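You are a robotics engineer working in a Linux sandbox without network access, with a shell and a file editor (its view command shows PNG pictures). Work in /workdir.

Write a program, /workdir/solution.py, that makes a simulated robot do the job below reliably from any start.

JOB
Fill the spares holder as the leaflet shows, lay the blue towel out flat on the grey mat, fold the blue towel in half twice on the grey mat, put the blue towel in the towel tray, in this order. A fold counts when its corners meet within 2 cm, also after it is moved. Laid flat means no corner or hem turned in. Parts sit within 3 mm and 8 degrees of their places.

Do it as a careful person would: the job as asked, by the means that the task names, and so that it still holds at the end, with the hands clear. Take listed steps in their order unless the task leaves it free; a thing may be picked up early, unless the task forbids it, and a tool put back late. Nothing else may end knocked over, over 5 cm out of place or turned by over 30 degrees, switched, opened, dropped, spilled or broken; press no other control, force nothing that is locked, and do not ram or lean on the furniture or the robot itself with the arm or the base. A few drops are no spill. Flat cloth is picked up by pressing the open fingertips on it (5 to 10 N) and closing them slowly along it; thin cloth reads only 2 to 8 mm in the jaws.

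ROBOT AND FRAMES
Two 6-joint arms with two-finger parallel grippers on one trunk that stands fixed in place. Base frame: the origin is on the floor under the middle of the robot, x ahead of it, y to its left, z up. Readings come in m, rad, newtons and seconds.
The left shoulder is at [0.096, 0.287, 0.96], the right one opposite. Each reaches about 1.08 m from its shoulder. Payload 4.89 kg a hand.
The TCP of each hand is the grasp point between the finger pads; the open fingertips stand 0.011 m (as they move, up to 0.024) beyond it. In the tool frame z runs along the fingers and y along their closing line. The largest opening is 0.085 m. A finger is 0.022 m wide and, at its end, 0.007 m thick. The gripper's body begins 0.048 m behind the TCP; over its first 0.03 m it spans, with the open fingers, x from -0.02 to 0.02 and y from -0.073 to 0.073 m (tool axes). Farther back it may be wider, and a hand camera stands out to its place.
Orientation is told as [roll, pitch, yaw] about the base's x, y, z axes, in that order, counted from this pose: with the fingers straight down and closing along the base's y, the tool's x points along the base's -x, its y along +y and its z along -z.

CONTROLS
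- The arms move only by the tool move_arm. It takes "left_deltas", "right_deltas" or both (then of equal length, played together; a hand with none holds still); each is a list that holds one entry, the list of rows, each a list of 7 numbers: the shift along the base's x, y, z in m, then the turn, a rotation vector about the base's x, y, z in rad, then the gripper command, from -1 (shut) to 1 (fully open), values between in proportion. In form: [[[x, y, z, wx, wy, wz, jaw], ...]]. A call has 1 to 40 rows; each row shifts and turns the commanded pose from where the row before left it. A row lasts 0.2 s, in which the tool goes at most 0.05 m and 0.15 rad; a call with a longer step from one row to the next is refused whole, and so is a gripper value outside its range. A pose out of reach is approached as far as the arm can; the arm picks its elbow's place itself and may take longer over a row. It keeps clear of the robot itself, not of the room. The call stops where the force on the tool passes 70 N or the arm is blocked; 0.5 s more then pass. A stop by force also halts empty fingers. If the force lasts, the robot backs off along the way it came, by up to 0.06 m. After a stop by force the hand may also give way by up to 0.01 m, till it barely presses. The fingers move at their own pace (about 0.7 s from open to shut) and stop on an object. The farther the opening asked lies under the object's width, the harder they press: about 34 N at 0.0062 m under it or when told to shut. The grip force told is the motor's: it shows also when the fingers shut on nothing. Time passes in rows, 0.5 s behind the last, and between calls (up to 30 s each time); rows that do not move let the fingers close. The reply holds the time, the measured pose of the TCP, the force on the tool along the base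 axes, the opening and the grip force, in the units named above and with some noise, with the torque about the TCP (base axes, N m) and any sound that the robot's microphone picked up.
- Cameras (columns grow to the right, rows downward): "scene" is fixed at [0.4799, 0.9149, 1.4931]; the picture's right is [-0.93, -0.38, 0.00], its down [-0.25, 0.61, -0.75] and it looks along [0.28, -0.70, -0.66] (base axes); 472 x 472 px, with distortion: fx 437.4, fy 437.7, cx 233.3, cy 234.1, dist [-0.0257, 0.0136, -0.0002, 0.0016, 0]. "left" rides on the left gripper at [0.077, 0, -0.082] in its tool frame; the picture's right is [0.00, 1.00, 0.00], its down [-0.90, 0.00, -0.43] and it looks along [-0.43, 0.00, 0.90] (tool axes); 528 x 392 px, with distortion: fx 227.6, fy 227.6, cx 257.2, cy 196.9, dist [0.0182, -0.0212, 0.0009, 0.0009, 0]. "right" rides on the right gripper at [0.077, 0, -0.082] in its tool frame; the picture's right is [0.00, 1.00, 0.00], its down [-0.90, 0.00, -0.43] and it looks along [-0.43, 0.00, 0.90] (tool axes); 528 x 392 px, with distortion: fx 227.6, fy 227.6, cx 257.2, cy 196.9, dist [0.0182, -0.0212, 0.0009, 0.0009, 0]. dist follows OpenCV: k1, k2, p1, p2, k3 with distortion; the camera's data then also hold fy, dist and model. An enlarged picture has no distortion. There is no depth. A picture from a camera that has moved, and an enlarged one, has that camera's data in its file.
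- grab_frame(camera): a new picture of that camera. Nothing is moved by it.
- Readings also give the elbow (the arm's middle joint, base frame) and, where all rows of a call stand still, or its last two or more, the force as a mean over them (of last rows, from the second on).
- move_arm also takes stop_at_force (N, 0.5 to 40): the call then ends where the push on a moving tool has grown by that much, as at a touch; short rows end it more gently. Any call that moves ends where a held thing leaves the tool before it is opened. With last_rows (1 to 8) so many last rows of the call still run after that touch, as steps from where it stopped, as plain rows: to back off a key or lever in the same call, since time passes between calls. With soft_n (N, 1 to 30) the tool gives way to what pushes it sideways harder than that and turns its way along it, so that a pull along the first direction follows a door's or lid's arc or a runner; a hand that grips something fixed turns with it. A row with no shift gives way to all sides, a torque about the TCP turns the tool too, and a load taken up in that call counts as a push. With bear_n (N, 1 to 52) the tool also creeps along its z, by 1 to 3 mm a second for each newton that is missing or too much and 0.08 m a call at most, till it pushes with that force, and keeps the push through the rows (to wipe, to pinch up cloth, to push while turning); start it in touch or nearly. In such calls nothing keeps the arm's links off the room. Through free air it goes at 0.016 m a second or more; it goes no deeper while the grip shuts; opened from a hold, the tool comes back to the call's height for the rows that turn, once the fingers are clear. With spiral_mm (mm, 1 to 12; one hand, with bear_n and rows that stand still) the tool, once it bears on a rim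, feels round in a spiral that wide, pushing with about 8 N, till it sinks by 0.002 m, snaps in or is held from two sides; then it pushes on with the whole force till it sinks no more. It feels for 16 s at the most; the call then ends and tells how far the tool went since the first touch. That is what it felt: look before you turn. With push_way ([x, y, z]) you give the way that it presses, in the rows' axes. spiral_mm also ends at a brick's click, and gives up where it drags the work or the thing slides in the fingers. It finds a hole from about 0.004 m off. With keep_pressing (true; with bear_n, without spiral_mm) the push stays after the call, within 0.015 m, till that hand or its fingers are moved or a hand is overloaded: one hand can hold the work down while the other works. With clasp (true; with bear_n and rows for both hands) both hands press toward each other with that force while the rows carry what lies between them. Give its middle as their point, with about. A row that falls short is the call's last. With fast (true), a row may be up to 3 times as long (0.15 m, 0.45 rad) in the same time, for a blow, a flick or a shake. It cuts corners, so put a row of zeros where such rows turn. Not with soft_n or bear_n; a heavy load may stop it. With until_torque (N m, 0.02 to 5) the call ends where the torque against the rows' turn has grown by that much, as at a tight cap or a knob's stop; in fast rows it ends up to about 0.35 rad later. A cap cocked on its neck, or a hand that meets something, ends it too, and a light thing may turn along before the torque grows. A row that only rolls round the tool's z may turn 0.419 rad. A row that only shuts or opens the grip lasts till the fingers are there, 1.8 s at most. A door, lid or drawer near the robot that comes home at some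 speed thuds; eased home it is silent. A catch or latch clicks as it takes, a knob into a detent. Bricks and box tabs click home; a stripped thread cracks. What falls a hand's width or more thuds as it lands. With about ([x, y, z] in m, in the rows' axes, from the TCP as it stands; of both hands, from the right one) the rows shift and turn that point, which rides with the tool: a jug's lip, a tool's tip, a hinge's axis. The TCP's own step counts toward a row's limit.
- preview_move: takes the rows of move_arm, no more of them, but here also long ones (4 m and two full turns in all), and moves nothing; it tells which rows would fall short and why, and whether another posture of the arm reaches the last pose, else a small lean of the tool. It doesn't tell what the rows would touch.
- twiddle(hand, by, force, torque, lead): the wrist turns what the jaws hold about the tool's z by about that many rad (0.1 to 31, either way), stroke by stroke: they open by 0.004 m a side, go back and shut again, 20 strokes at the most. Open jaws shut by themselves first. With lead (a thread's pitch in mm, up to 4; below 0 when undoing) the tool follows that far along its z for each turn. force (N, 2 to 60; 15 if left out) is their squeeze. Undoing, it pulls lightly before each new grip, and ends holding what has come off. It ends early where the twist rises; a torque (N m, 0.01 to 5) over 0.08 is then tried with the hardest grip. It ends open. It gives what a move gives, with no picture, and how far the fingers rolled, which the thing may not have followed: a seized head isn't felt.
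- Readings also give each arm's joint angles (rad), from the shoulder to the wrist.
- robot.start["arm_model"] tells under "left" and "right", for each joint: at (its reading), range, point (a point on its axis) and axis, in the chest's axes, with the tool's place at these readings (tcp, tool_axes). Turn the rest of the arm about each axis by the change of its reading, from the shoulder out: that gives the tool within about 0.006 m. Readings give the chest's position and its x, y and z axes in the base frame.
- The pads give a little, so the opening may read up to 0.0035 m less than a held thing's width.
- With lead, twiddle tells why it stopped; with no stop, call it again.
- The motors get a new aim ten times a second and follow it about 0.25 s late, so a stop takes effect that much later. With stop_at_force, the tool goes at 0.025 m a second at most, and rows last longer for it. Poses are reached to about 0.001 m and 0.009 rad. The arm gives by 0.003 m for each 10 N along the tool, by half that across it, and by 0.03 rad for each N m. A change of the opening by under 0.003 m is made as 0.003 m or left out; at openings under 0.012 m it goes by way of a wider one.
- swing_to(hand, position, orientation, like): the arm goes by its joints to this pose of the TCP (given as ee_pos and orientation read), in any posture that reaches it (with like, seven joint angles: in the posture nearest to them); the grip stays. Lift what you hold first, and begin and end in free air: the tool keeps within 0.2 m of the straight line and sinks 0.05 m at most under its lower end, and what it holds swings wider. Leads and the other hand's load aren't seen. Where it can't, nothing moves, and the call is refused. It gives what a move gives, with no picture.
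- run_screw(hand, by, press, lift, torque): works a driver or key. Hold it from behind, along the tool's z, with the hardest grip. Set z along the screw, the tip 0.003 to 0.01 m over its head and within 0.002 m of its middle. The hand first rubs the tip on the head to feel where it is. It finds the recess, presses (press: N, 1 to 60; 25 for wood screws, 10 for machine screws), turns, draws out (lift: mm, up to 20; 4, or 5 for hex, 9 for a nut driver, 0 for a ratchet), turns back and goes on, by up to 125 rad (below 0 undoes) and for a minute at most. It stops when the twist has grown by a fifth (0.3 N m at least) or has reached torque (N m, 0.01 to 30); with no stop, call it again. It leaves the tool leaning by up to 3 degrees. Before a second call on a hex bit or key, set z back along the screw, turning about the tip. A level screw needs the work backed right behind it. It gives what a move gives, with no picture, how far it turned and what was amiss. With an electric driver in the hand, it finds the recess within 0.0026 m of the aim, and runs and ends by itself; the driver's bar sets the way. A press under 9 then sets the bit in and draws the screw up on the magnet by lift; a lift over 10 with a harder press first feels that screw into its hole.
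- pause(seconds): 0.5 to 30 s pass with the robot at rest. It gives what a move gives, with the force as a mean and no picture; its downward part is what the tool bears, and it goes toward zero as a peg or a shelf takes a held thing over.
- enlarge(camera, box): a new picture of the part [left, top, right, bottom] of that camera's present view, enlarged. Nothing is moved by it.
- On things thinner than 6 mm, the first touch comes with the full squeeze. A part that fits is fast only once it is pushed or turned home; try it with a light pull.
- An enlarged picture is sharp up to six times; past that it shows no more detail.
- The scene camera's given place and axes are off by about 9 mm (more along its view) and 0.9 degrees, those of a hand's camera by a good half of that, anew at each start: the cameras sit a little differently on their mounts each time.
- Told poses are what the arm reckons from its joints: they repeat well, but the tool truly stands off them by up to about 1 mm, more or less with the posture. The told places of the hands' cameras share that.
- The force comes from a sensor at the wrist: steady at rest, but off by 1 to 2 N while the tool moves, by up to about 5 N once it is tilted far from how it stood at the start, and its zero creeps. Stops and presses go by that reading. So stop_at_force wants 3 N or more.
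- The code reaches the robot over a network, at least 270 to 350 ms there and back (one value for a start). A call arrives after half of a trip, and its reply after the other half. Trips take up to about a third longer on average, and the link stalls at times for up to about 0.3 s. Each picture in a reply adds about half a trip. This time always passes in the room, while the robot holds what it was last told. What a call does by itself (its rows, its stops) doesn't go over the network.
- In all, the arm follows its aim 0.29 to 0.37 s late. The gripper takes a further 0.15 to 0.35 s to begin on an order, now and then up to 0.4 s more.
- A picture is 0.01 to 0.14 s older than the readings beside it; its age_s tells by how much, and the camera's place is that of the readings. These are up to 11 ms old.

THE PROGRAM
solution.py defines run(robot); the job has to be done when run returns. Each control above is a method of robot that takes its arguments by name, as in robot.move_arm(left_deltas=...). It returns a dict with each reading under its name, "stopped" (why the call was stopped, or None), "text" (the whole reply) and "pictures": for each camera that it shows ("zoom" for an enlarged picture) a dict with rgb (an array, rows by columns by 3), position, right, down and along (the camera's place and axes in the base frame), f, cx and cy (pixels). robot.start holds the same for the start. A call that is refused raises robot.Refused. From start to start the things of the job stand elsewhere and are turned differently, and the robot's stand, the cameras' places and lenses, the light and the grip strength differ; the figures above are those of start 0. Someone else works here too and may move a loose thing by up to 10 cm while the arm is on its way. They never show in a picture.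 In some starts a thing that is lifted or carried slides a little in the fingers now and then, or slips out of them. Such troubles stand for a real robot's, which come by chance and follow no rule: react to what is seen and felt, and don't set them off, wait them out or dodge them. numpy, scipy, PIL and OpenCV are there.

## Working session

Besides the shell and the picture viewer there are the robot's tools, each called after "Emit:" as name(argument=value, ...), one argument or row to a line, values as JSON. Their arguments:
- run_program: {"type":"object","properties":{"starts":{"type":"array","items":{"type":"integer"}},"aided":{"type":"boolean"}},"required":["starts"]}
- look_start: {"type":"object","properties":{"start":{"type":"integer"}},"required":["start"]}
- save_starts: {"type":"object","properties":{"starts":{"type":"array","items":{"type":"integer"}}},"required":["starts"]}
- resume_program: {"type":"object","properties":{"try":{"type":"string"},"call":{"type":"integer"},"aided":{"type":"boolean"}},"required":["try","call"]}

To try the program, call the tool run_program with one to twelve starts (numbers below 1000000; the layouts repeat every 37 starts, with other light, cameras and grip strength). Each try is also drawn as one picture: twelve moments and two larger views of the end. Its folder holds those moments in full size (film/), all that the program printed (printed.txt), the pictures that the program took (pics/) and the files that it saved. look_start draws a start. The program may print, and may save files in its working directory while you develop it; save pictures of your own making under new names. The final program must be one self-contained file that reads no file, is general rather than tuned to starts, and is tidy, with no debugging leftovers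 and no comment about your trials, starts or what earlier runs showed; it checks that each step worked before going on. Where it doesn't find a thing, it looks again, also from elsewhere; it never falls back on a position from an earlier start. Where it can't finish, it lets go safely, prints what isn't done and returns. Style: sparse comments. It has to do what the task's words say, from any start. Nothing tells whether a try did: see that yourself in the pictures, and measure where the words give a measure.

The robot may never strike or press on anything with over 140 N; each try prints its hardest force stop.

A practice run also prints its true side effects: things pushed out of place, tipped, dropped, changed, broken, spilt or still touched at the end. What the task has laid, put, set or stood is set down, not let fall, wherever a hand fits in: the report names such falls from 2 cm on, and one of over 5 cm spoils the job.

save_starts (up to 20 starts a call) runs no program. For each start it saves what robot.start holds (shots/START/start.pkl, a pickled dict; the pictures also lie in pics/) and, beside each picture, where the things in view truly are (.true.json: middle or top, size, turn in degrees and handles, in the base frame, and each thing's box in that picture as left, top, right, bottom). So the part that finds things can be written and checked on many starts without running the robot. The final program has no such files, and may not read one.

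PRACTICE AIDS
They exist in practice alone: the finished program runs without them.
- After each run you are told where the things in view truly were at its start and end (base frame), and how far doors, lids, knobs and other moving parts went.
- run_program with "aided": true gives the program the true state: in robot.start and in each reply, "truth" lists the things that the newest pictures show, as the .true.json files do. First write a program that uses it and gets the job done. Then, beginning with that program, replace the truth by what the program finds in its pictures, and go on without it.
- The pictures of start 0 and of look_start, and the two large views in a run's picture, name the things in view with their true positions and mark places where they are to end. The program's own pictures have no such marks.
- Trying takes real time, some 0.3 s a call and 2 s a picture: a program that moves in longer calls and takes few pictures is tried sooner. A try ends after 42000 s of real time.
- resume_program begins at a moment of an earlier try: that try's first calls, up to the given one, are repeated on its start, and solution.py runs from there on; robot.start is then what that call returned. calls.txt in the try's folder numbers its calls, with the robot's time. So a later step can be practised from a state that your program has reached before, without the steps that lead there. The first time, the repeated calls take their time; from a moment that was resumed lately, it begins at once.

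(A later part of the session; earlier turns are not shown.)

```bash
cd /workdir && cat src/10_core.py src/20_sight.py
```

```text
import itertools
from collections import namedtuple

import cv2
import numpy as np
from scipy import ndimage
from scipy.optimize import least_squares
from scipy.spatial.transform import Rotation

HANDS = ("left", "right")
SIDE = {"left": 1.0, "right": -1.0}
OTHER = {"left": "right", "right": "left"}
TOOL_DOWN = np.diag([-1.0, 1.0, -1.0])
FULL_OPEN = 0.085
CAMERA_PLACE = np.array([0.077, 0, -0.082])
CAMERA_AXES = np.array([[0, 1, 0], [-0.903, 0, -0.43], [-0.43, 0, 0.903]])


class Trouble(Exception):
    """A step did not work out."""


def unit(v):
    v = np.asarray(v, float)
    return v / max(np.linalg.norm(v), 1e-9)


def heading(angle):
    return np.array([np.cos(angle), np.sin(angle)])


def bearing(v):
    return float(np.arctan2(v[1], v[0]))


def across(v):
    return np.array([-v[1], v[0]])


def wrap(angle, period=2 * np.pi):
    return (angle + period / 2) % period - period / 2


def distance(a, b):
    return float(np.linalg.norm(np.subtract(a, b)))


def pose(xy, z, yaw=0.0, lean=(0.0, 0.0)):
    """x, y, z, yaw, and the horizontal way in which the fingers lean (rad)."""
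    return np.array([xy[0], xy[1], z, yaw, lean[0], lean[1]], float)


def turn_of(p):
    return Rotation.from_rotvec([p[5], -p[4], 0]) * Rotation.from_rotvec([0, 0, p[3]])


def axes_of(p):
    return turn_of(p).as_matrix() @ TOOL_DOWN


def tip_length(width):
    """How far the fingertips stand beyond the TCP at this opening."""
    return float(np.interp(width, [0, 0.02, 0.043, 0.065, 0.085], [0.024, 0.0236, 0.0215, 0.0175, 0.011]))


def raised(p, dz):
    return p + np.array([0, 0, dz, 0, 0, 0])


def shifted(p, xy, dz=0.0):
    return p + np.array([xy[0], xy[1], dz, 0, 0, 0])


def fingertips(p, width=0.0):
    return p[:3] + axes_of(p)[:, 2] * tip_length(width)


def tip_pose(xy, z, yaw, lean, width):
    """The pose with the fingertips at xy and their lowest edge at z."""
    p = pose(xy, z, yaw, lean)
    axes = axes_of(p)
    p[:3] -= axes[:, 2] * tip_length(width)
    p[2] += abs(axes[2, 0]) * 0.011 + abs(axes[2, 1]) * (width / 2 + 0.007)
    return p


class Arms:
    """Both arms: straight moves through poses, reach, and pictures."""

    def __init__(self, robot):
        self.robot = robot
        self.reading = robot.start
        self.aim = {h: np.zeros(6) for h in HANDS}
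        self.opening = {h: min(robot.start[h + "_gripper_width"], FULL_OPEN) for h in HANDS}
        chest = np.array(robot.start["chest position"])
        self.root = {h: chest + robot.start["arm_model"][h]["point"][0] for h in HANDS}
        self.mount = {h: np.zeros(6) for h in HANDS}
        self.sync()

    def measured(self, hand):
        turn = Rotation.from_euler("xyz", self.reading[hand + "_orientation"])
        fingers = turn.apply([0, 0, -1])
        lean = unit(fingers[:2]) * np.arccos(np.clip(-fingers[2], -1, 1))
        yaw = (Rotation.from_rotvec([lean[1], -lean[0], 0]).inv() * turn).as_rotvec()[2]
        yaw = self.aim[hand][3] + wrap(yaw - self.aim[hand][3])
        return np.array([*self.reading[hand + "_ee_pos"], yaw, *lean])

    def sync(self, hands=HANDS):
        for h in hands:
            self.aim[h] = self.measured(h)

    def width(self, hand):
        return self.reading[hand + "_gripper_width"]

    def force(self, hand):
        return np.array(self.reading[hand + "_ft_force"], float)

    def spare_reach(self, hand, p):
        """Metres by which the arm could still stretch in pose p."""
        fingers = axes_of(p)[:, 2]
        wrist = p[:3] - 0.242 * fingers - self.root[hand]
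        offset = np.arcsin(min(1.0, 0.134 / np.hypot(*wrist[:2])))
        out = np.append(heading(bearing(wrist) + SIDE[hand] * offset), 0)
        normal = np.array([-out[1], out[0], 0])
        wrist = wrist - 0.1 * unit(np.cross(fingers, normal))
        return 0.817 - float(np.hypot(wrist @ out, wrist[2]))

    def outward(self, hand, xy):
        return unit(np.asarray(xy)[:2] - self.root[hand][:2])

    def tips(self, hand, xy, z, yaw=None, lean=(0.0, 0.0), width=0.0, way=None):
        """The pose with the fingertips at xy and their lowest edge at z, leaning on as the reach needs."""
        yaw = self.aim[hand][3] if yaw is None else yaw
        way = self.outward(hand, xy) if way is None else way
        for extra in np.arange(0, 1.2, 0.02):
            p = tip_pose(xy, z, yaw, lean + way * extra, width)
            if self.spare_reach(hand, raised(p, 0.015)) > 0.016:
                return p
        raise Trouble(f"the {hand} hand can't reach {np.round(xy, 2)}")

    def above(self, hand, p, dz):
        tips = fingertips(p)
        return self.tips(hand, tips[:2], tips[2] + dz, p[3], p[4:])

    def rows(self, legs):
        rows = {h: [] for h in HANDS if any(h in leg or h + "_width" in leg for leg in legs)}
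        for leg in legs:
            goal = {h: leg.get(h, self.aim[h]) for h in rows}
            count = leg.get("rows", 1)
            for h in rows:
                change = goal[h] - self.aim[h]
                turn = abs(change[3]) + np.hypot(*change[4:])
                count = max(count, np.linalg.norm(change[:3]) / leg.get("step", 0.048), turn / 0.145)
            count = int(np.ceil(count - 1e-6))
            for h in rows:
                poses = np.linspace(self.aim[h], goal[h], count + 1)
                width = leg.get(h + "_width", self.opening[h])
                widths = np.linspace(self.opening[h] if leg.get("gently") else width, width, count + 1)
                for a, b, w in zip(poses, poses[1:], widths[1:]):
                    turn = (turn_of(b) * turn_of(a).inv()).as_rotvec()
                    jaw = np.clip(2 * w / FULL_OPEN - 1, -1, 1)
                    rows[h].append([float(v) for v in (*(b - a)[:3], *turn, jaw)])
                self.aim[h], self.opening[h] = np.array(goal[h], float), width
        return rows

    def move(self, *legs, **options):
        """Each leg is a dict of goal poses and widths. Returns why it stopped, or None."""
        rows = self.rows(legs)
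        count = len(next(iter(rows.values())))
        for first in range(0, count, 40):
            deltas = {h + "_deltas": [r[first:first + 40]] for h, r in rows.items()}
            try:
                self.reading = self.robot.move_arm(**deltas, **options)
                stopped = self.reading["stopped"]
            except self.robot.Refused as refusal:
                stopped = f"refused: {refusal}"
            if not stopped and "approached as far as" in self.reading["text"]:
                stopped = "out of reach"
            if stopped:
                self.sync(rows)
                return stopped
        for h in rows:
            free = np.linalg.norm(self.force(h)) < 3.5
            if "bear_n" in options or (free and distance(self.measured(h)[:3], self.aim[h][:3]) > 0.002):
                self.sync([h])
        return None

    def look_at(self, hand, point, half):
        """An enlarged picture that reaches half pixels to each side of the point."""
        p = self.measured(hand)
        local = CAMERA_AXES @ (axes_of(p).T @ (point - p[:3]) - CAMERA_PLACE)
        u, v = local[:2] / local[2] * 228 + [262, 196]
        left, top = np.clip(u - half, 0, 527 - 2 * half), np.clip(v - 0.75 * half, 0, 391 - 1.5 * half)
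        return self.look(hand, [left, top, left + 2 * half, top + 1.5 * half])

    def look(self, camera, box=None):
        if box is None:
            picture = self.robot.grab_frame(camera=camera)["pictures"][camera]
        else:
            picture = self.robot.enlarge(camera=camera, box=[int(v) for v in box])["pictures"]["zoom"]
        return View(picture, self.mount.get(camera))


class View:
    """A picture with its camera; mount is the camera's error in its own axes (shift, turn)."""

    def __init__(self, picture, mount=None):
        self.rgb = np.asarray(picture["rgb"], np.uint8)
        self.told_place = np.array(picture["position"], float)
        told = np.array([picture[k] for k in ("right", "down", "along")], float).T
        self.told_axes = Rotation.from_matrix(told).as_matrix()
        f = picture["f"]
        self.matrix = np.array([[f, 0, picture["cx"]], [0, picture.get("fy", f), picture["cy"]], [0, 0, 1]])
        self.dist = np.array(picture.get("dist", np.zeros(5)), float)
        self.set_mount(np.zeros(6) if mount is None else mount)

    def set_mount(self, mount):
        self.place = self.told_place + self.told_axes @ mount[:3]
        self.axes = self.told_axes @ Rotation.from_rotvec(mount[3:]).as_matrix()

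    def project(self, points):
        local = (np.asarray(points, float) - self.place) @ self.axes
        depth = np.maximum(local[..., 2], 1e-3)
        x, y = local[..., 0] / depth, local[..., 1] / depth
        k1, k2, p1, p2, _ = self.dist
        r2 = np.minimum(x * x + y * y, 2.6)
        gain = 1 + k1 * r2 + k2 * r2 * r2
        u = x * gain + 2 * p1 * x * y + p2 * (r2 + 2 * x * x)
        v = y * gain + 2 * p2 * x * y + p1 * (r2 + 2 * y * y)
        return np.stack([u, v], -1) * self.matrix[[0, 1], [0, 1]] + self.matrix[:2, 2]

    def rays(self, pixels):
        pixels = np.asarray(pixels, float)
        flat = cv2.undistortPoints(pixels.reshape(-1, 1, 2), self.matrix, self.dist).reshape(-1, 2)
        return (np.c_[flat, np.ones(len(flat))] @ self.axes.T).reshape(*pixels.shape[:-1], 3)

    def on_level(self, pixels, z):
        rays = self.rays(pixels)
        return (self.place + rays * ((z - self.place[2]) / rays[..., 2:]))[..., :2]

    def plan(self, grid, z, image=None):
        """The picture as seen from straight above at height z."""
        pixels = self.project(grid.points(z)).astype(np.float32)
        return cv2.remap(self.rgb if image is None else image, pixels, None, cv2.INTER_LINEAR)


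class Grid:
    """A map of the table: rows run toward the robot, columns to its right."""

    def __init__(self, middle, half, cell):
        self.cell = cell
        self.origin = np.asarray(middle, float)[:2] + half
        self.shape = tuple(int(n) for n in np.round(2 * np.broadcast_to(half, 2) / cell) + 1)

    def points(self, z):
        rows, columns = np.indices(self.shape)
        xy = self.place(np.stack([columns, rows], -1))
        return np.dstack([xy, np.full(self.shape, z)])

    def place(self, pixels):
        return self.origin - np.asarray(pixels, float)[..., ::-1] * self.cell

    def pixel(self, xy):
        return ((self.origin - np.asarray(xy, float)[..., :2]) / self.cell)[..., ::-1]


USUAL_TABLE_HEIGHT = 0.74
MAT = 0.39
MAT_THICKNESS = 0.004
TRAY = np.array([0.226, 0.236])
TRAY_RIM = 0.03


def shares(rgb, blur=0.7):
    """Red, green and blue relative to their mean, and that mean."""
    f = cv2.GaussianBlur(rgb.astype(np.float32), (0, 0), blur)
    mean = f.mean(-1)
    return (f + 4) / (mean[..., None] + 4), mean


def greenness(rgb):
    share, _ = shares(rgb, 1.0)
    return share[..., 1] - np.maximum(share[..., 0], share[..., 2])


def clear_of_fingers(view, points):
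    """Which points lie in the picture and aren't hidden by the open gripper."""
    local = (points - view.place) @ view.axes
    u, v = np.moveaxis(local[..., :2] / np.maximum(local[..., 2:], 1e-3), -1, 0)
    pixels = view.project(points)
    inside = np.all((pixels > 1) & (pixels < np.array(view.rgb.shape[1::-1]) - 2), -1)
    return inside & (local[..., 2] > 0.02) & ((v < 0.13) | (abs(u) < 0.24) & (v < 0.55))


def find_rectangle(views, grid, z, size, near=None):
    """Middle of the grey rectangle of this size that has the green table round it, and how well it fits."""
    total, seen = np.zeros(grid.shape), np.zeros(grid.shape)
    for view in views:
        clear = clear_of_fingers(view, grid.points(z))
        total += clear * np.clip((greenness(view.plan(grid, z)) - 0.07) / 0.04, -1, 1)
        seen += clear
    green = total / np.maximum(seen, 1)

    def summed(margin):
        cells = np.round((size + 2 * margin) / grid.cell).astype(int) | 1
        return ndimage.uniform_filter(green, cells, mode="constant") * cells.prod(), cells.prod()

    (outer, n_outer), (edge, n_edge), (inner, n_inner) = summed(0.014), summed(0), summed(-0.014)
    score = ((outer - edge) / (n_outer - n_edge) - (edge - inner) / (n_edge - n_inner) - inner / n_inner) / 3
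    best = np.unravel_index(np.argmax(score), score.shape)
    return grid.place(best[::-1]), score[best]


def speckle_matches(views, grid, z, search):
    """Pixels at which two views show the same patch of the mat."""
    half, plans = 24, []
    for view in views:
        grey = view.plan(grid, z).astype(np.float32).mean(-1)
        points = grid.points(z)
        clear = clear_of_fingers(view, points) & (np.linalg.norm(points - view.place, axis=-1) < 0.5)
        band = cv2.GaussianBlur(grey, (0, 0), 1.2) - cv2.GaussianBlur(grey, (0, 0), 5)
        plans.append((np.clip(band, -8, 8), ndimage.minimum_filter(clear, 2 * half + 9)))
    matches, reach = [], half + search
    for row in range(reach, grid.shape[0] - reach, 36):
        for column in range(reach, grid.shape[1] - reach, 36):
            for i, j in itertools.combinations([k for k, plan in enumerate(plans) if plan[1][row, column]], 2):
                patch = plans[i][0][row - half:row + half + 1, column - half:column + half + 1]
                area = plans[j][0][row - reach:row + reach + 1, column - reach:column + reach + 1]
                score = cv2.matchTemplate(area, patch, cv2.TM_CCOEFF_NORMED)
                r, c = np.unravel_index(np.argmax(score), score.shape)
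                if score[r, c] > 0.55 and 0 < min(r, c) and max(r, c) < 2 * search:
                    shift = np.array([c + peak_offset(score[r, c - 1:c + 2]), r + peak_offset(score[r - 1:r + 2, c])]) - search
                    ends = grid.place([(column, row), (column, row) + shift])
                    matches.append((i, j, *(views[k].project([*xy, z]) for k, xy in zip((i, j), ends))))
    return matches


def peak_offset(three):
    a, b, c = three
    return 0.5 * (a - c) / min(a - 2 * b + c, -1e-9)


def fit_mounts(shots, mat, z):
    """How each hand camera sits on its mount, from views of the mat's speckles at height z."""
    views = [view for _, view in shots]
    grid = Grid(mat, MAT / 2 - 0.006, 0.001)
    spread = np.tile([0.005] * 3 + [0.01] * 3, 2)
    mounts = np.zeros(12)

    def mount(values):
        for hand, view in shots:
            view.set_mount(values[:6] if hand == "left" else values[6:])

    for search in (22, 4):
        matches = speckle_matches(views, grid, z, search)
        if len(matches) < 40:
            raise Trouble("too little of the mat was seen to set up the cameras")
        owners = np.array([m[:2] for m in matches])
        pixels = np.array([m[2:] for m in matches])

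        def misfit(values):
            mount(values)
            places = np.zeros(pixels.shape)
            for k in np.unique(owners):
                places[owners == k] = views[k].on_level(pixels[owners == k], z)
            return np.r_[(places[:, 0] - places[:, 1]).ravel() / 0.0005, values / spread]

        fit = least_squares(misfit, mounts, x_scale=spread, loss="soft_l1" if search > 4 else "cauchy")
        mounts = fit.x
        mount(mounts)
    return {"left": mounts[:6], "right": mounts[6:]}, 0.0005 * np.median(abs(fit.fun)), len(matches)


class Bench:
    """The table and the mat; finding them also sets up the hand cameras."""

    def __init__(self, arms):
        self.arms = arms
        self.set_height(USUAL_TABLE_HEIGHT)
        self.find_mat()
        self.feel_height()
        self.set_up_cameras()

    def set_height(self, table_z):
        self.table_z, self.mat_z = table_z, table_z + MAT_THICKNESS

    def floor(self, xy):
        return np.where(np.abs(xy[..., :2] - self.mat).max(-1) < MAT / 2, self.mat_z, self.table_z)

    def aside(self, hand):
        return pose([0.58, self.mat[1] + SIDE[hand] * 0.36], self.table_z + 0.3)

    def find_mat(self):
        arms = self.arms
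        for x, y, lean in ((0.66, 0.2, 0.15), (0.6, 0.3, 0.25), (0.74, 0.15, 0.1)):
            arms.move({**{h: pose((x, SIDE[h] * y), self.table_z + 0.34, 0, (lean, 0)) for h in HANDS}, **{h + "_width": FULL_OPEN for h in HANDS}})
            self.first_shots = [(h, arms.look(h)) for h in HANDS]
            self.mat, score = self.mat_in(self.first_shots)
            if score > 0.45:
                return
        raise Trouble("the grey mat was not found")

    def mat_in(self, shots):
        return find_rectangle([view for _, view in shots], Grid((0.85, 0), np.array([0.45, 0.55]), 0.002), self.mat_z, np.array([MAT, MAT]))

    def feel_height(self):
        arms = self.arms
        spots = {h: arms.tips(h, self.mat + [-0.1, SIDE[h] * 0.11], self.mat_z + 0.012, 0) for h in HANDS}
        arms.move({**{h: raised(p, 0.1) for h, p in spots.items()}, **{h + "_width": 0.0 for h in HANDS}}, {**spots, "step": 0.03})
        arms.move({**spots, "rows": 14}, bear_n=5)
        heights = [fingertips(arms.measured(h))[2] for h in HANDS if arms.force(h)[2] > 3]
        if heights:
            self.set_height(np.mean(heights) + 0.0002 - MAT_THICKNESS)
        arms.move({h: raised(p, 0.1) for h, p in spots.items()})

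    def set_up_cameras(self):
        arms, shots = self.arms, list(self.first_shots)
        for yaw, height, lean, x in ((1.4, 0.21, 0.0, -0.08), (0.0, 0.14, 0.4, -0.02), (-1.4, 0.21, 0.0, -0.08), (-2.8, 0.16, 0.0, -0.04)):
            leg = {h: pose(self.mat + [x, SIDE[h] * 0.19], self.table_z + height, SIDE[h] * yaw, (lean, 0)) for h in HANDS}
            arms.move({**leg, **{h + "_width": FULL_OPEN for h in HANDS}})
            shots += [(h, arms.look(h)) for h in HANDS]
        arms.mount = fit_mounts(shots, self.mat, self.mat_z)[0]
        self.mat = self.mat_in(self.first_shots)[0]
        grid = Grid(self.mat, MAT / 2 - 0.02, 0.004)
        self.grey = {h: np.median(view.plan(grid, self.mat_z)[clear_of_fingers(view, grid.points(self.mat_z))], 0) for h, view in self.first_shots}
        arms.move({h: self.aside(h) for h in HANDS})
```

```bash
cd /workdir && cat src/40_cloth.py
```

```text
TOWEL = (0.28, 0.32)
FIRM, HELD = 0.0012, 0.0002


def blueness(rgb):
    f = cv2.GaussianBlur(rgb.astype(np.float32), (0, 0), 0.7)
    return (f[..., 2] - 0.5 * (f[..., 0] + f[..., 1])) / (f.mean(-1) + 12)


class Shape:
    """The towel's outline on the table."""

    def __init__(self, image, grid):
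        self.image, self.grid = image, grid
        blue = blueness(image)
        strong = cv2.morphologyEx((blue > 0.3).astype(np.uint8), cv2.MORPH_OPEN, np.ones((5, 5)))
        labels, count = ndimage.label(strong)
        if not count:
            raise Trouble("no towel in view")
        core = labels == 1 + np.argmax(np.bincount(labels.ravel())[1:])
        rim = ndimage.binary_dilation(core, iterations=6)
        around = ndimage.binary_dilation(rim, iterations=6) & ~rim
        level = 0.55 * np.median(blue[around]) + 0.45 * np.median(blue[core])
        mask = ((blue > level) & rim | core).astype(np.uint8)
        contour = max(cv2.findContours(mask, cv2.RETR_EXTERNAL, cv2.CHAIN_APPROX_NONE)[0], key=cv2.contourArea)
        self.mask = cv2.drawContours(np.zeros_like(mask), [contour], -1, 1, -1)
        self.outline = grid.place(contour[:, 0])
        self.share = self.mask.sum() * grid.cell ** 2 / np.prod(TOWEL)
        self.middle = grid.place(np.array(ndimage.center_of_mass(self.mask))[::-1])

    def tip(self, way, near=None, within=0.04):
        points = self.outline
        if near is not None:
            points = points[np.linalg.norm(points - near, axis=1) < within]
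        return points[points @ way > (points @ way).max() - 0.0008].mean(0) if len(points) else None

    def inward(self, point, radius=0.045):
        cells = self.grid.place(np.argwhere(self.mask)[:, ::-1])
        return unit(cells[np.linalg.norm(cells - point, axis=1) < radius].mean(0) - point)

    def hems(self):
        """Straight stretches of the outline, each as (start, end), the cloth lying on its left."""
        points = self.outline
        if cv2.contourArea(points.astype(np.float32), True) < 0:
            points = points[::-1]
        nodes = cv2.approxPolyDP(points.astype(np.float32), 0.007, True)[:, 0].astype(float)
        return list(zip(nodes, np.roll(nodes, -1, 0)))

    def corners(self):
        """Square corners with straight sides: (place, way inward)."""
        found = []
        hems = self.hems()
        for (a, b), (_, c) in zip(hems, hems[1:] + hems[:1]):
            bend = wrap(bearing(c - b) - bearing(b - a))
            if abs(bend - np.pi / 2) < 0.4 and min(distance(a, b), distance(b, c)) > 0.035:
                way = unit(unit(a - b) + unit(c - b))
                found.append((self.tip(-way, b, 0.02), way))
        return found

    def quad(self):
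        """The outline's tips toward the corners of the rectangle round it, anticlockwise."""
        box = cv2.boxPoints(cv2.minAreaRect(self.outline.astype(np.float32) * 1000)) / 1000
        box = box[np.argsort([bearing(b - box.mean(0)) for b in box])]
        ways = [unit(unit(box[k] - box[k - 1]) + unit(box[k] - box[(k + 1) % 4])) for k in range(4)]
        return np.array([self.tip(way) for way in ways])

    def named(self):
        """The four tips by (near or far, hand)."""
        quad = self.quad()
        first = np.argmax(quad @ [1, 1])
        keys = (("far", "left"), ("near", "left"), ("near", "right"), ("far", "right"))
        return dict(zip(keys, np.roll(quad, -first, 0)))

    def is_flat(self):
        quad = self.quad()
        sides = np.linalg.norm(quad - np.roll(quad, 1, 0), axis=1)
        wanted = np.tile(TOWEL if sides[0] < sides[1] else TOWEL[::-1], 2)
        diagonals = np.linalg.norm(quad[:2] - quad[2:], axis=1)
        return self.share > 0.96 and (wanted - sides).max() < 0.012 and diagonals.min() > np.hypot(*TOWEL) - 0.015


class TowelWork:
    """Ways of looking at the towel and of handling it."""

    def __init__(self, arms, bench):
        self.arms, self.bench = arms, bench
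        self.mat, self.mat_z, self.table_z = bench.mat, bench.mat_z, bench.table_z
        self.grid = Grid(self.mat + [0.02, -0.17], np.array([0.29, 0.5]), 0.001)
        self.holding = set()

    def note(self, *a):
        pass

    def touching(self, hand, xy, z, yaw, width, lean=(0.0, 0.0)):
        """Fingertips at xy and z, leaning only so that both fingers stay level."""
        way = heading(yaw) * np.sign(heading(yaw) @ self.arms.outward(hand, xy))
        p = self.arms.tips(hand, xy, z, yaw, lean, width, way)
        if np.hypot(*p[4:]) > 0.75:
            raise Trouble(f"the {hand} hand can't reach the towel")
        return p

    def level_yaw(self, hand, xy, yaw, width):
        """The yaw next to the wanted one at which the hand can touch down at xy."""
        radial = bearing(self.arms.outward(hand, xy))
        for turn in (0, 0.25, 0.5, 0.8, 1.6):
            tried = yaw + np.clip(wrap(radial - yaw, np.pi), -turn, turn)
            try:
                if np.hypot(*self.touching(hand, xy, self.mat_z, tried, width)[4:]) < 0.62:
                    break
            except Trouble:
                pass
        return tried

    def look_from(self, hand, offset, lean=0.25):
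        arms, other = self.arms, OTHER[hand]
        leg = {hand: arms.tips(hand, self.mat + offset, self.table_z + 0.32, 0, (lean, 0)), hand + "_width": FULL_OPEN}
        if other not in self.holding:
            leg[other] = self.bench.aside(other)
        arms.move(leg)
        return arms.look(hand)

    def survey(self, hand="right", y=-0.1):
        """Look at the towel from above with an empty hand."""
        for offset in ((-0.13, y), (-0.16, -0.35 * (hand == "right")), (-0.16, 0.1)):
            try:
                shape = Shape(self.look_from(hand, offset).plan(self.grid, self.mat_z + 0.002), self.grid)
            except Trouble:
                continue
            if shape.share > 0.1:
                self.note("survey", shape)
                return shape
        raise Trouble("the towel was not found")

    def close_up(self, hand, xy, half=0.06):
        """The towel's outline round a place under the hand, or None."""
        grid = Grid(xy, half, 0.0005)
        view = self.arms.look_at(hand, np.append(xy, self.mat_z), 130)
        try:
            return Shape(view.plan(grid, self.bench.floor(xy) + 0.002), grid)
        except Trouble:
            return None

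    def look_at_tips(self, edges):
        """Hover over tips of the cloth, each given with its way inward and a yaw, and find them exactly."""
        arms = self.arms
        arms.move({**{h: arms.tips(h, tip + 0.01 * into, self.mat_z + 0.11, yaw) for h, (tip, into, yaw) in edges.items()},
                   **{h + "_width": 0.07 for h in edges}})
        found = {}
        for h, (tip, into, yaw) in edges.items():
            shape = self.close_up(h, tip)
            exact = shape and shape.tip(-into, tip, 0.028)
            if exact is None or abs((exact - tip) @ into) > 0.02:
                raise Trouble("the towel is no longer where it lay")
            self.note("tip", h, exact, (exact - tip) * 1000)
            found[h] = (exact, into, yaw)
        return found

    def close_on(self, spots, width, creep):
        """Press the open fingertips down and close them; the hand moves by creep as they do."""
        arms = self.arms
        arms.move({**{h: arms.above(h, p, 0.05) for h, p in spots.items()}, **{h + "_width": width for h in spots}, "rows": 2},
                  {h: raised(p, 0.003) for h, p in spots.items()})
        arms.move({**{h: arms.aim[h] for h in spots}, "rows": 5}, bear_n=6)
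        most = {h: shifted(arms.aim[h], creep[h] * (width - 0.013) / 2) for h in spots}
        shut = {h: shifted(most[h], creep[h] * 0.005) for h in spots}
        arms.move({**most, **{h + "_width": 0.013 for h in spots}, "gently": True, "rows": 4},
                  {**shut, **{h + "_width": 0.0 for h in spots}}, bear_n=6)
        arms.move({**{h: raised(arms.aim[h], 0.018) for h in spots}, "step": 0.009})
        self.holding |= {h for h in spots if arms.width(h) >= FIRM}
        self.note("grip", width, [(h, arms.width(h), round(float(np.hypot(*spots[h][4:])), 2)) for h in spots])

    def pinch(self, hand, xy, yaw, width):
        """Gather the top layer between the fingers."""
        yaw = self.level_yaw(hand, xy, yaw, width)
        self.close_on({hand: self.touching(hand, xy, self.bench.floor(xy) + 0.004, yaw, width)}, width, {hand: np.zeros(2)})
        return hand in self.holding

    def scoop(self, edges, depth, layers=1):
        """One finger holds the cloth down inside its edge; the other sweeps the edge up against it.

        edges gives each hand the edge's point, the way inward and the yaw.
        """
        width, spots, creep = depth + 0.015, {}, {}
        for h, (edge, into, yaw) in edges.items():
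            yaw = self.level_yaw(h, edge, yaw, width)
            creep[h] = across(heading(yaw)) * np.sign(across(heading(yaw)) @ into)
            middle = edge + into * depth - creep[h] * width / 2
            tilt = 0.07 if layers == 1 else 0.11
            spots[h] = self.touching(h, middle, float(self.bench.floor(edge)), yaw, width, creep[h] * tilt)
        self.close_on(spots, width, creep)

    def take_tip(self, hand, tip, into):
        """Scoop up a tip of the cloth or, failing that, pinch it."""
        edges = self.look_at_tips({hand: (tip, into, wrap(bearing(into) + np.pi / 2, np.pi))})
        self.scoop(edges, 0.03)
        tip, _, yaw = edges[hand]
        for inset, width in ((0.025, 0.045), (0.035, 0.06), (0.05, 0.075)):
            if hand in self.holding or self.pinch(hand, tip + inset * into, yaw, width):
                return
        raise Trouble("the towel's tip would not be picked up")

    def carry(self, *legs):
        stopped = self.arms.move(*legs)
        lost = {h for h in self.holding if self.arms.width(h) < HELD}
        self.holding -= lost
        if lost or stopped:
            raise Trouble(f"the towel slipped from the {lost.pop()} hand" if lost else stopped)

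    def let_go(self, *hands):
        arms = self.arms
        arms.move({h + "_width": 0.035 for h in hands})
        arms.move({**{h: arms.above(h, arms.aim[h], 0.09) for h in hands}, **{h + "_width": 0.035 for h in hands}})
        self.holding -= set(hands)

    def wipe_out(self, ways, depth, z):
        """Open, tip the held edge outward with the inner finger and pat it down on height z."""
        arms = self.arms
        ends = {h: fingertips(arms.aim[h])[:2] + way * (depth + 0.004) for h, way in ways.items()}

        def at(dz):
            return {h: arms.tips(h, ends[h], z + dz, lean=arms.aim[h][4:], width=0.016) for h in ways}

        arms.move({h + "_width": 0.016 for h in ways})
        arms.move({**at(0.005), "step": 0.012}, {**at(0), "rows": 2}, {**at(0.07), "step": 0.035})
        self.holding -= set(ways)

    def drag(self, strokes):
        """Press the closed fingertips on the cloth and slide it from one place to another."""
        arms = self.arms
        spots = {}
        for h, (start, end) in strokes.items():
            lean = max((arms.tips(h, xy, self.mat_z)[4:] for xy in (start, end)), key=np.linalg.norm)
            spots[h] = arms.tips(h, start, self.bench.floor(start) + 0.003, wrap(bearing(arms.outward(h, start)), np.pi), lean)
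        arms.move({**{h: arms.above(h, p, 0.06) for h, p in spots.items()}, **{h + "_width": 0.0 for h in spots}}, spots)
        arms.move({**spots, "rows": 5}, {**{h: shifted(spots[h], b - a) for h, (a, b) in strokes.items()}, "step": 0.008}, bear_n=3)
        arms.move({h: arms.above(h, arms.aim[h], 0.06) for h in spots})

    def set_down(self):
        """Whatever the hands may still hold is drawn out on the mat and let go."""
        arms = self.arms
        shut = [h for h in HANDS if arms.opening[h] < 0.012]
        for h in set(HANDS) - set(shut):
            arms.move({h: raised(arms.aim[h], max(0.0, self.mat_z + 0.15 - arms.aim[h][2]))}, {h: self.bench.aside(h)})
        if any(h in self.holding or arms.aim[h][2] > self.mat_z + 0.06 for h in shut):
            y = {h: self.mat[1] + (SIDE[h] * 0.12 if len(shut) == 2 else -0.02) for h in shut}
            arms.move({h: arms.tips(h, (self.mat[0] + 0.03, y[h]), max(fingertips(arms.aim[h])[2], self.mat_z + 0.08), 0) for h in shut})
            arms.move({h: arms.tips(h, (self.mat[0] - 0.14, y[h]), self.mat_z + 0.018, 0) for h in shut})
        if shut:
            self.let_go(*shut)

    def diagonals(self, corners, end):
        other = "near" if end == "far" else "far"
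        return {h: unit(unit(corners[other, h] - corners[end, h]) + unit(corners[end, OTHER[h]] - corners[end, h])) for h in HANDS}

    def corner_edges(self, corners, end):
        """Both near or both far corners; each hand's yaw points along the pads toward their hem."""
        turn = 1 if end == "far" else -1
        return {h: (corners[end, h], way, wrap(bearing(way) + turn * SIDE[h] * np.pi / 2)) for h, way in self.diagonals(corners, end).items()}

    def take_corners(self, corners, end):
        """Scoop up both near or both far corners; returns how deep each hand holds its corner."""
        edges, depths = self.corner_edges(corners, end), {}
        for depth in (0.028, 0.034, 0.042):
            wanted = {h: edges[h] for h in HANDS if h not in self.holding}
            edges.update(self.look_at_tips(wanted))
            self.scoop({h: edges[h] for h in wanted}, depth)
            depths.update({h: depth for h in wanted})
            if len(self.holding) == 2:
                return depths
            self.wipe_out({h: -edges[h][1] for h in HANDS if h not in self.holding}, depth, self.mat_z + 0.002)
        raise Trouble("a corner of the towel would not be picked up")


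class Spreading(TowelWork):
    """Lays the towel out flat on the mat."""

    def trail(self):
        """Let the towel hang from the right hand and draw it out along the table."""
        arms, top = self.arms, 0.455
        here = arms.aim["right"][:2]

        def at(x, y, height):
            return {"right": arms.tips("right", self.mat + [x, y], self.table_z + height, 0.0), "step": 0.04}

        self.carry({"right": arms.tips("right", ((here[0] + self.mat[0] - 0.09) / 2, here[1]), self.table_z + 0.28)},
                   at(-0.08, -0.1, top), at(-0.05, 0.08, top), {**at(-0.05, 0.08, top), "rows": 3}, at(-0.05, 0.0, top - 0.06),
                   at(-0.07, -0.18, 0.24), at(-0.1, -0.38, 0.05), at(-0.1, -0.42, 0.012))

    def pair(self, x, z, span, yaws, y=0.0):
        return {h: self.arms.tips(h, (x, self.mat[1] + y + SIDE[h] * span / 2), z, yaws[h]) for h in HANDS}

    def hang(self, x, z, span, most, yaws, y=0.0, wanted=3.0):
        """Lift the towel and draw the hands apart until it pulls with the wanted force; returns their span."""
        arms = self.arms

        def pull_at(span):
            self.carry(self.pair(x, z, span, yaws, y), {**self.pair(x, z, span, yaws, y), "rows": 2})
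            return (arms.force("right")[1] - arms.force("left")[1]) / 2

        now = min(span, distance(*(fingertips(arms.aim[h])[:2] for h in HANDS)))
        self.carry({h: arms.above(h, arms.aim[h], 0.1) for h in HANDS}, self.pair(x, z, now, yaws, y))
        slack = pull_at(span)
        while span < most:
            span += 0.012
            pull = pull_at(span) - slack
            if pull > 1.2:
                span += (wanted - pull) / 400
                break
        self.note("span", span)
        return span

    def lay(self, start, end, drop, span, yaws, y=0.0):
        """Glide the hanging towel onto the mat so that its lower hem trails from start on."""
        way = np.sign(end - start)

        def at(x, height, step=0.03):
            return {**self.pair(x, self.mat_z + height, span, yaws, y), "step": step}

        self.carry(at(start, drop + 0.02), {**at(start, drop + 0.02), "rows": 3}, at(start + way * 0.07, drop - 0.035, 0.02),
                   at(end - way * 0.04, 0.03), at(end, 0.006, 0.015))

    def open_out(self, shape):
        """From a heap to nearly flat: find a corner, then the diagonal, then take the top layer's corner."""
        arms = self.arms
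        tips = [tip for tip, _ in shape.corners()] or shape.outline
        tip = max(tips, key=lambda p: distance(p, shape.middle))
        for _ in range(3):
            arms.move({"left": self.bench.aside("left")})
            self.take_tip("right", tip, shape.inward(tip))
            self.trail()
            shape = self.survey("left", 0.0)
            held = fingertips(arms.aim["right"])[:2]
            tip = shape.outline[np.argmax(np.linalg.norm(shape.outline - held, axis=1))]
            length = distance(tip, held)
            self.note("length", length)
            if length > 0.36:
                break
            self.let_go("right")
        else:
            raise Trouble("no corner of the towel was found")
        self.take_tip("left", tip, shape.inward(tip))
        yaws = {h: 0.0 for h in HANDS}
        span = self.hang(self.mat[0] + 0.02, self.mat_z + 0.24, min(length - 0.05, 0.355), 0.41, yaws, -0.03, 1.5)
        self.lay(self.mat[0] + 0.1, self.mat[0] - 0.16, 0.21, span, yaws, -0.03)
        self.let_go("left")
        shape = self.survey("left", 0.05)
        apex = shape.tip(np.array([1.0, 0]))
        band = shape.outline[shape.outline[:, 0] > apex[0] - 0.03]
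        spot = np.array([apex[0] + 0.005 - np.ptp(band[:, 1]) / 2, (band[:, 1].min() + band[:, 1].max()) / 2])
        if not any(self.pinch("left", spot - [back, 0], 0.0, width) for back, width in ((0, 0.045), (0.01, 0.06))):
            raise Trouble("the top layer would not be pinched")
        yaws = {"left": np.pi / 4, "right": np.pi / 4}
        span = self.hang(self.mat[0] - 0.1, self.mat_z + 0.34, 0.2, 0.31, yaws)
        self.lay(self.mat[0] - 0.19, self.mat[0] + 0.145, 0.3, span, yaws)
        self.let_go(*HANDS)

    def lay_again(self, shape):
        """Hang the towel by its near corners and lay it down the other way up."""
        corners = shape.named()
        depths = self.take_corners(corners, "near")
        yaws = {h: -SIDE[h] * np.pi / 4 for h in HANDS}
        inset = sum(depths.values()) * 0.707
        seen = distance(corners["near", "left"], corners["near", "right"])
        span = self.hang(self.mat[0] - 0.12, self.mat_z + 0.35, min(seen - 0.01, 0.3) - inset, 0.335 - inset, yaws, -0.01)
        length = TOWEL[int(span + inset < 0.312)]
        self.lay(self.mat[0] - 0.19, self.mat[0] + length / 2 - inset / 2 - 0.005, length - inset / 2, span, yaws, -0.01)
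        self.wipe_out({h: unit([1, SIDE[h]]) for h in HANDS}, max(depths.values()), self.mat_z + 0.002)

    def on_mat(self, shape):
        return np.abs(shape.outline - self.mat).max() < MAT / 2 + 0.002

    def lay_flat(self, rounds=10):
        for _ in range(rounds):
            try:
                shape = self.survey()
                if shape.is_flat() and self.on_mat(shape):
                    return shape
                if shape.share > 0.62:
                    self.lay_again(shape)
                else:
                    self.open_out(shape)
            except Trouble as trouble:
                print("towel:", trouble)
                self.note("trouble", str(trouble))
                self.set_down()
        raise Trouble("the towel is not laid flat")
```

```bash
cd /workdir && cat src/50_fold.py src/dev.py exp/e16.py build.sh lg.sh mock.py
```

```text
class Folding(TowelWork):
    """Folds the flat towel twice and brings it to the tray."""

    def swing(self, goals, turns, z, leans=None):
        """Carry the held edge over in a low arc."""
        arms = self.arms
        starts = {h: fingertips(arms.aim[h])[:2] for h in goals}
        arc = ((0.15, 0.045), (0.35, 0.085), (0.55, 0.09), (0.8, 0.035), (0.92, 0.008), (1, 0))
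        self.carry(*({**{h: arms.tips(h, starts[h] + part * (goals[h] - starts[h]), z + height, arms.aim[h][3] + part * turns[h],
                                      leans[h] if leans else (0, 0)) for h in goals}, "step": 0.025} for part, height in arc))

    def first_fold(self, shape):
        """The far hem comes onto the near hem."""
        corners = shape.named()
        near = self.look_at_tips({h: (tip, way, 0.0) for h, (tip, way, _) in self.corner_edges(corners, "near").items()})
        depths = self.take_corners(corners, "far")
        goals = {h: tip + way * (depths[h] + (0.003 if h == "right" else 0)) for h, (tip, way, _) in near.items()}
        self.swing(goals, {h: -SIDE[h] * np.pi / 2 for h in HANDS}, self.mat_z + 0.008)
        self.note("peek", HANDS)
        self.wipe_out({h: -near[h][1] for h in HANDS}, max(depths.values()), self.mat_z + 0.004)
        return {h: near[h][0] for h in HANDS}

    def lean(self, hand, lean):
        """Lean the hand about its fingertips."""
        tips = fingertips(self.arms.aim[hand])
        self.carry({hand: self.arms.tips(hand, tips[:2], tips[2], lean=lean)})

    def second_fold(self, shape, depth=0.032):
        """The right end comes onto the left end; the left hand takes the corners, the right hand the crease."""
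        arms, corners = self.arms, shape.named()
        ways = self.diagonals(corners, "near")
        arms.move({"right": self.bench.aside("right")})
        target = self.look_at_tips({"left": (corners["near", "left"], ways["left"], 0.0)})["left"][0]
        edges = self.look_at_tips({"left": (corners["near", "right"], ways["right"], bearing(ways["right"]) - np.pi / 2)})
        self.scoop(edges, depth, 2)
        self.note("peek", ["left"])
        if "left" not in self.holding:
            raise Trouble("the towel's corners would not be picked up")
        leans = {"left": (0.55, -0.2), "right": (0.0, 0.1)}
        self.lean("left", leans["left"])
        start, end = (unit(corners["far", h] - corners["near", h]) for h in ("right", "left"))
        crease = corners["far", "right"] - 0.02 * start
        arms.move({"right": arms.tips("right", crease + [0, -0.1], self.mat_z + 0.12, 0)})
        self.scoop({"right": (crease, across(start), bearing(start))}, 0.028, 2)
        if "right" not in self.holding:
            raise Trouble("the towel's crease would not be picked up")
        goals = {"left": target + ways["left"] * depth,
                 "right": target + end * (distance(edges["left"][0], crease)) - across(end) * 0.028}
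        turn = wrap(bearing(end) - bearing(start))
        self.swing(goals, {"left": np.pi / 2 + turn, "right": turn}, self.mat_z + 0.012, leans)
        self.wipe_out({"right": across(end)}, 0.028, self.mat_z + 0.009)
        arms.move({"right": shifted(arms.aim["right"], (0, -0.15), 0.05)}, {"right": self.bench.aside("right")})
        self.lean("left", (0, 0))
        self.note("peek", ["left"])
        self.wipe_out({"left": -ways["left"]}, depth, self.mat_z + 0.008)

    def find_tray(self):
        grid = Grid(self.mat + [0.12, -0.38], np.array([0.26, 0.3]), 0.002)
        for offset in ((-0.02, -0.33), (0.02, -0.42), (-0.08, -0.25)):
            view = self.look_from("right", offset, 0.3)
            middle, score = find_rectangle([view], grid, self.table_z + TRAY_RIM, TRAY)
            self.note("tray", middle, score)
            if score > 0.4:
                return middle, view
        raise Trouble("the tray was not found")

    def to_tray(self, shape, tray, depth=0.04):
        """Draw the folded towel by its closed corner over the rim, so that it keeps its shape."""
        arms, corners = self.arms, shape.named()
        into = self.diagonals(corners, "far")["right"]
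        edges = self.look_at_tips({"right": (corners["far", "right"], into, bearing(into) - np.pi / 2)})
        self.scoop(edges, depth, 4)
        if "right" not in self.holding:
            raise Trouble("the folded towel would not be picked up")
        start = edges["right"][0] + into * depth
        goal = tray - into * (distance(corners["far", "right"], corners["near", "left"]) / 2 + 0.008 - depth)
        way, length = unit(goal - start), distance(goal, start)
        path = ((length - 0.08, 0.05), (0.26, 0.075), (0.12, 0.065), (0.03, 0.03), (0, 0.02))
        self.carry(*({"right": arms.tips("right", goal - way * min(back, length), self.table_z + height), "step": 0.025} for back, height in path))
        self.wipe_out({"right": -into}, depth - 0.008, self.table_z + 0.013)


import time, pickle, json
class Spy:
    def __init__(s, robot):
        s._r = robot; s.start = robot.start; s.Refused = robot.Refused; s.n = 0; s.t0 = time.time()
        s.f = open('log.txt', 'w'); s.truth = robot.start.get('truth', [])
    def log(s, *a):
        print(*a, file=s.f); s.f.flush()
    def thing(s, name):
        for t in s.truth:
            if t['name'] == name: return t
    def __getattr__(s, name):
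        fn = getattr(s._r, name)
        def call(**kw):
            s.n += 1
            try: r = fn(**kw)
            except s.Refused as e:
                s.log(s.n, name, 'REFUSED', e); raise
            s.truth = r.get('truth', s.truth)
            msg = f"{s.n} {name} wall {time.time()-s.t0:.0f}"
            if 't' in r:
                msg += f" t {r['t']}"
                for h in ('left', 'right'):
                    if h + '_deltas' in kw or name == 'pause':
                        msg += f" | {h[0]} {r[h+'_ee_pos']} F {r[h+'_ft_force']} w {r[h+'_gripper_width']}"
                msg += ' ' + str({k: v for k, v in kw.items() if 'deltas' not in k} or '')
                extra = [l for l in r['text'].split('\n') if not l.startswith(('t:', 'left_', 'right_', 'chest', 'left joints', 'right joints'))]
                if r['stopped']: msg += ' STOP ' + r['stopped'][:200]
                elif extra: msg += ' TEXT ' + ' / '.join(extra)[:200]
            t = s.thing('blue towel')
            if t and 'truth' in r and r.get('pictures'): msg += f" towel {t['own_corners']} open {t['lies_open']} top {t['top_z']}"
            s.log(msg)
            for cam, p in r.get('pictures', {}).items():
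                pickle.dump(dict(p, truth=r.get('truth')), open(f'p{s.n:03d}_{kw.get("camera")}_{cam}.pkl', 'wb'))
            return r
        return call
def dump(name, img, marks=(), grid=None):
    img = np.ascontiguousarray(img).copy()
    if img.ndim == 2: img = np.dstack([img.astype(np.uint8) * 255] * 3)
    for k, m in enumerate(marks):
        c = tuple(int(v) for v in (grid.pixel(m) if grid else m))
        cv2.circle(img, c, 4, (255, 0, 0), 1); cv2.putText(img, str(k), (c[0] + 5, c[1]), 0, 0.45, (255, 255, 0))
    cv2.imwrite(f'd_{name}.png', img[..., ::-1])
def dev_note(self, kind, *a):
    r = self.arms.robot
    t = r.thing('blue towel')
    if kind == 'survey':
        s = a[0]; q = s.quad(); img = s.image.copy()
        cv2.polylines(img, [np.int32([s.grid.pixel(h[0]) for h in s.hems()])], True, (0, 255, 0), 1)
        c0 = int(np.clip(s.grid.pixel(s.middle)[0] - 260, 0, img.shape[1] - 520))
        for k, m in enumerate(t['own_corners'] if t else []):
            c = tuple(np.int32(s.grid.pixel(m))); cv2.circle(img, c, 4, (255, 0, 0), 1); cv2.putText(img, str(k), (c[0] + 5, c[1]), 0, 0.5, (255, 255, 0))
        dump(f'{r.n:03d}', img[80:, c0:c0 + 520])
        r.log(f'# survey {r.n} share {s.share:.3f} truth {t and t["lies_open"]} sides', np.round(np.linalg.norm(q - np.roll(q, 1, 0), axis=1), 3), 'diag', np.round(np.linalg.norm(q[:2] - q[2:], axis=1), 3), 'flat', s.is_flat(), 'mid', np.round(q.mean(0) - self.mat, 3))
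    elif kind == 'peek':
        for h in a[0]: self.arms.look_at(h, fingertips(self.arms.aim[h]) - [0, 0, 0.01], 130)
    elif kind == 'result':
        c = np.array(t['own_corners']) if t else np.zeros((4, 3)); ref = a[1]
        r.log('# result', a[0], r.n, 'gaps', sorted(int(round(distance(p, q) * 1000)) for p, q in itertools.combinations(c, 2)), [np.round((p - [*min(ref, key=lambda x: distance(x, p[:2])), self.mat_z]) * 1000).astype(int).tolist() for p in c])
    else:
        extra = []
        if kind == 'tip' and t: extra = ['true', np.round(min((np.array(c)[:2] - a[1] for c in t['own_corners']), key=np.linalg.norm) * 1000)]
        if kind == 'tray' and r.thing('towel tray'): extra = ['true', np.round((np.array(r.thing('towel tray').get('top', r.thing('towel tray').get('centre')))[:2] - a[0]) * 1000)]
        r.log('#', kind, r.n, *[np.round(v, 4 if np.max(np.abs(v)) < 1.3 else 1) if isinstance(v, (float, np.floating, np.ndarray)) else v for v in a], *extra)
TowelWork.note = dev_note
def log_bench(B):
    A = B.arms
    A.robot.log('# mounts', {h: np.round(m, 5).tolist() for h, m in A.mount.items()}, 'grey', {h: g.tolist() for h, g in B.grey.items()}, 'mat', B.mat.tolist())
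def resume(robot, run):
    import re
    spy = Spy(robot); st = dict(robot.start)
    if 'chest position' not in st or 'left_gripper_width' not in st:
        st.update(robot.pause(seconds=0.5))
    st.setdefault('arm_model', {'left': {'point': [[0.06, 0.42, 0]]}, 'right': {'point': [[0.06, -0.42, 0]]}})
    spy.start = st
    mounts, grey, mat = [eval(x) for x in re.match(r'# mounts (.*) grey (.*) mat (.*)', run).groups()]
    A = Arms(spy); A.mount = {h: np.array(m) for h, m in mounts.items()}
    B = Bench.__new__(Bench); B.arms = A; B.set_height(0.74); B.mat = np.array(mat); B.grey = grey
    return A, B
NAMES = {'wide torch cup': 'wide cup', 'gas lens': 'gas lens', 'small torch cup': 'small cup', 'torch back cap': 'back cap'}
def parts_note(self, kind, *a):
    r = self.arms.robot; T = [t for t in r.truth if t['name'] in NAMES]
    def err(name, xy):
        d = [np.array(t['centre'][:2]) - xy[:2] for t in T if NAMES[t['name']] == name]
        return np.round(min(d, key=np.linalg.norm) * 1000, 1).tolist() if d else None
    if kind == 'parts':
        r.log('# parts', r.n, [(p.kind.name[0], round(float(p.score), 2), 'up' if p.axis[2] > .5 else 'LYING', (lambda e: e if e is None or np.hypot(*e) > 4 else '')(err(p.kind.name, middle_of(p)))) for p in a[0]], np.round(self.middle - self.bench.mat, 4), np.round(self.turn, 4))
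    else:
        r.log('#', kind, r.n, *[np.round(v, 4 if abs(np.max(v)) < 1 else 2) if isinstance(v, (float, np.floating, np.ndarray)) else v for v in a], *(['err', err(a[0], a[1])] if kind == 'pick' else []))
HolderWork.note = parts_note
def folds(A, B, shape):
    F = Folding(A, B)
    near = F.first_fold(shape); ref = list(near.values())
    A.move({h: A.tips(h, near[h], B.mat_z + 0.11, 0) for h in HANDS} | {h + '_width': 0.07 for h in HANDS})
    for h in HANDS: F.close_up(h, near[h])
    shape = F.survey(); F.note('result', 'fold1', ref)
    F.second_fold(shape)
    A.move({'left': A.tips('left', ref[0], B.mat_z + 0.11, 0), 'left_width': 0.07}); F.close_up('left', ref[0])
    shape = F.survey(); F.note('result', 'fold2', ref[:1])
    tray, _ = F.find_tray()
    F.to_tray(shape, tray)
    F.find_tray(); F.note('result', 'tray', [tray])
def run(robot):
    robot = Spy(robot); A = Arms(robot); B = Bench(A); log_bench(B)
    try:
        HolderWork(A, B).fill()
        S = Spreading(A, B)
        folds(A, B, S.lay_flat(5))
    except Trouble as e: print(e); robot.log('# trouble end', e)
#!/bin/bash
cat src/[1-8]0_*.py src/dev.py "$@" > solution.py; python3 -c "import solution"; date
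#!/bin/bash
sed -E 's/move_arm//; s/grab_frame/pic/; s/wall [0-9]+ //; s/, /,/g; s/ towel \[\[.*//; s/'"'"'//g; s/,up,\)/)/g' runs/$1*/log.txt | cut -c1-${2:-170}
"""Kinematic stand-in for the robot with replayed pictures: catches coding errors only."""
import pickle,glob,numpy as np,sys,os
from scipy.spatial.transform import Rotation
class Mock:
    class Refused(Exception): pass
    def __init__(s,start,pics):
        s.start=pickle.load(open(f'/workdir/shots/{start}/start.pkl','rb')); s.r={k:v for k,v in s.start.items() if k!='pictures'}; s.pics=pics; s.hold=None
    def reply(s,**k): return dict(s.r,stopped=None,text='',pictures={},**k)
    def move_arm(s,**kw):
        for h in('left','right'):
            if h+'_deltas' in kw:
                rows=np.array(kw[h+'_deltas'][0]); assert 1<=len(rows)<=40 and np.linalg.norm(rows[:,:3],axis=1).max()<=0.05 and np.linalg.norm(rows[:,3:6],axis=1).max()<=0.15,rows
                R=Rotation.from_euler('xyz',s.r[h+'_orientation'])
                for r in rows: R=Rotation.from_rotvec(r[3:6])*R
                s.r[h+'_orientation']=R.as_euler('xyz').tolist(); s.r[h+'_ee_pos']=(s.r[h+'_ee_pos']+rows[:,:3].sum(0)-[0,0,0.016*('spiral_mm' in kw)]).tolist()
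                s.r[h+'_gripper_width']=max((rows[-1,6]+1)/2*0.085,s.hold() if s.hold else 0.002)
        s.r['t']+=1
        return s.reply()
    def pause(s,**k): return s.reply()
    def grab_frame(s,camera,box=None):
        r=s.reply(); p=s.pics(s,camera,box); r['pictures']={camera if box is None else 'zoom':p}; r['truth']=p.get('truth'); return r
    def enlarge(s,camera,box):
        assert 0<=box[0]<box[2]<=528 and 0<=box[1]<box[3]<=392,box
        return s.grab_frame(camera,box)
```

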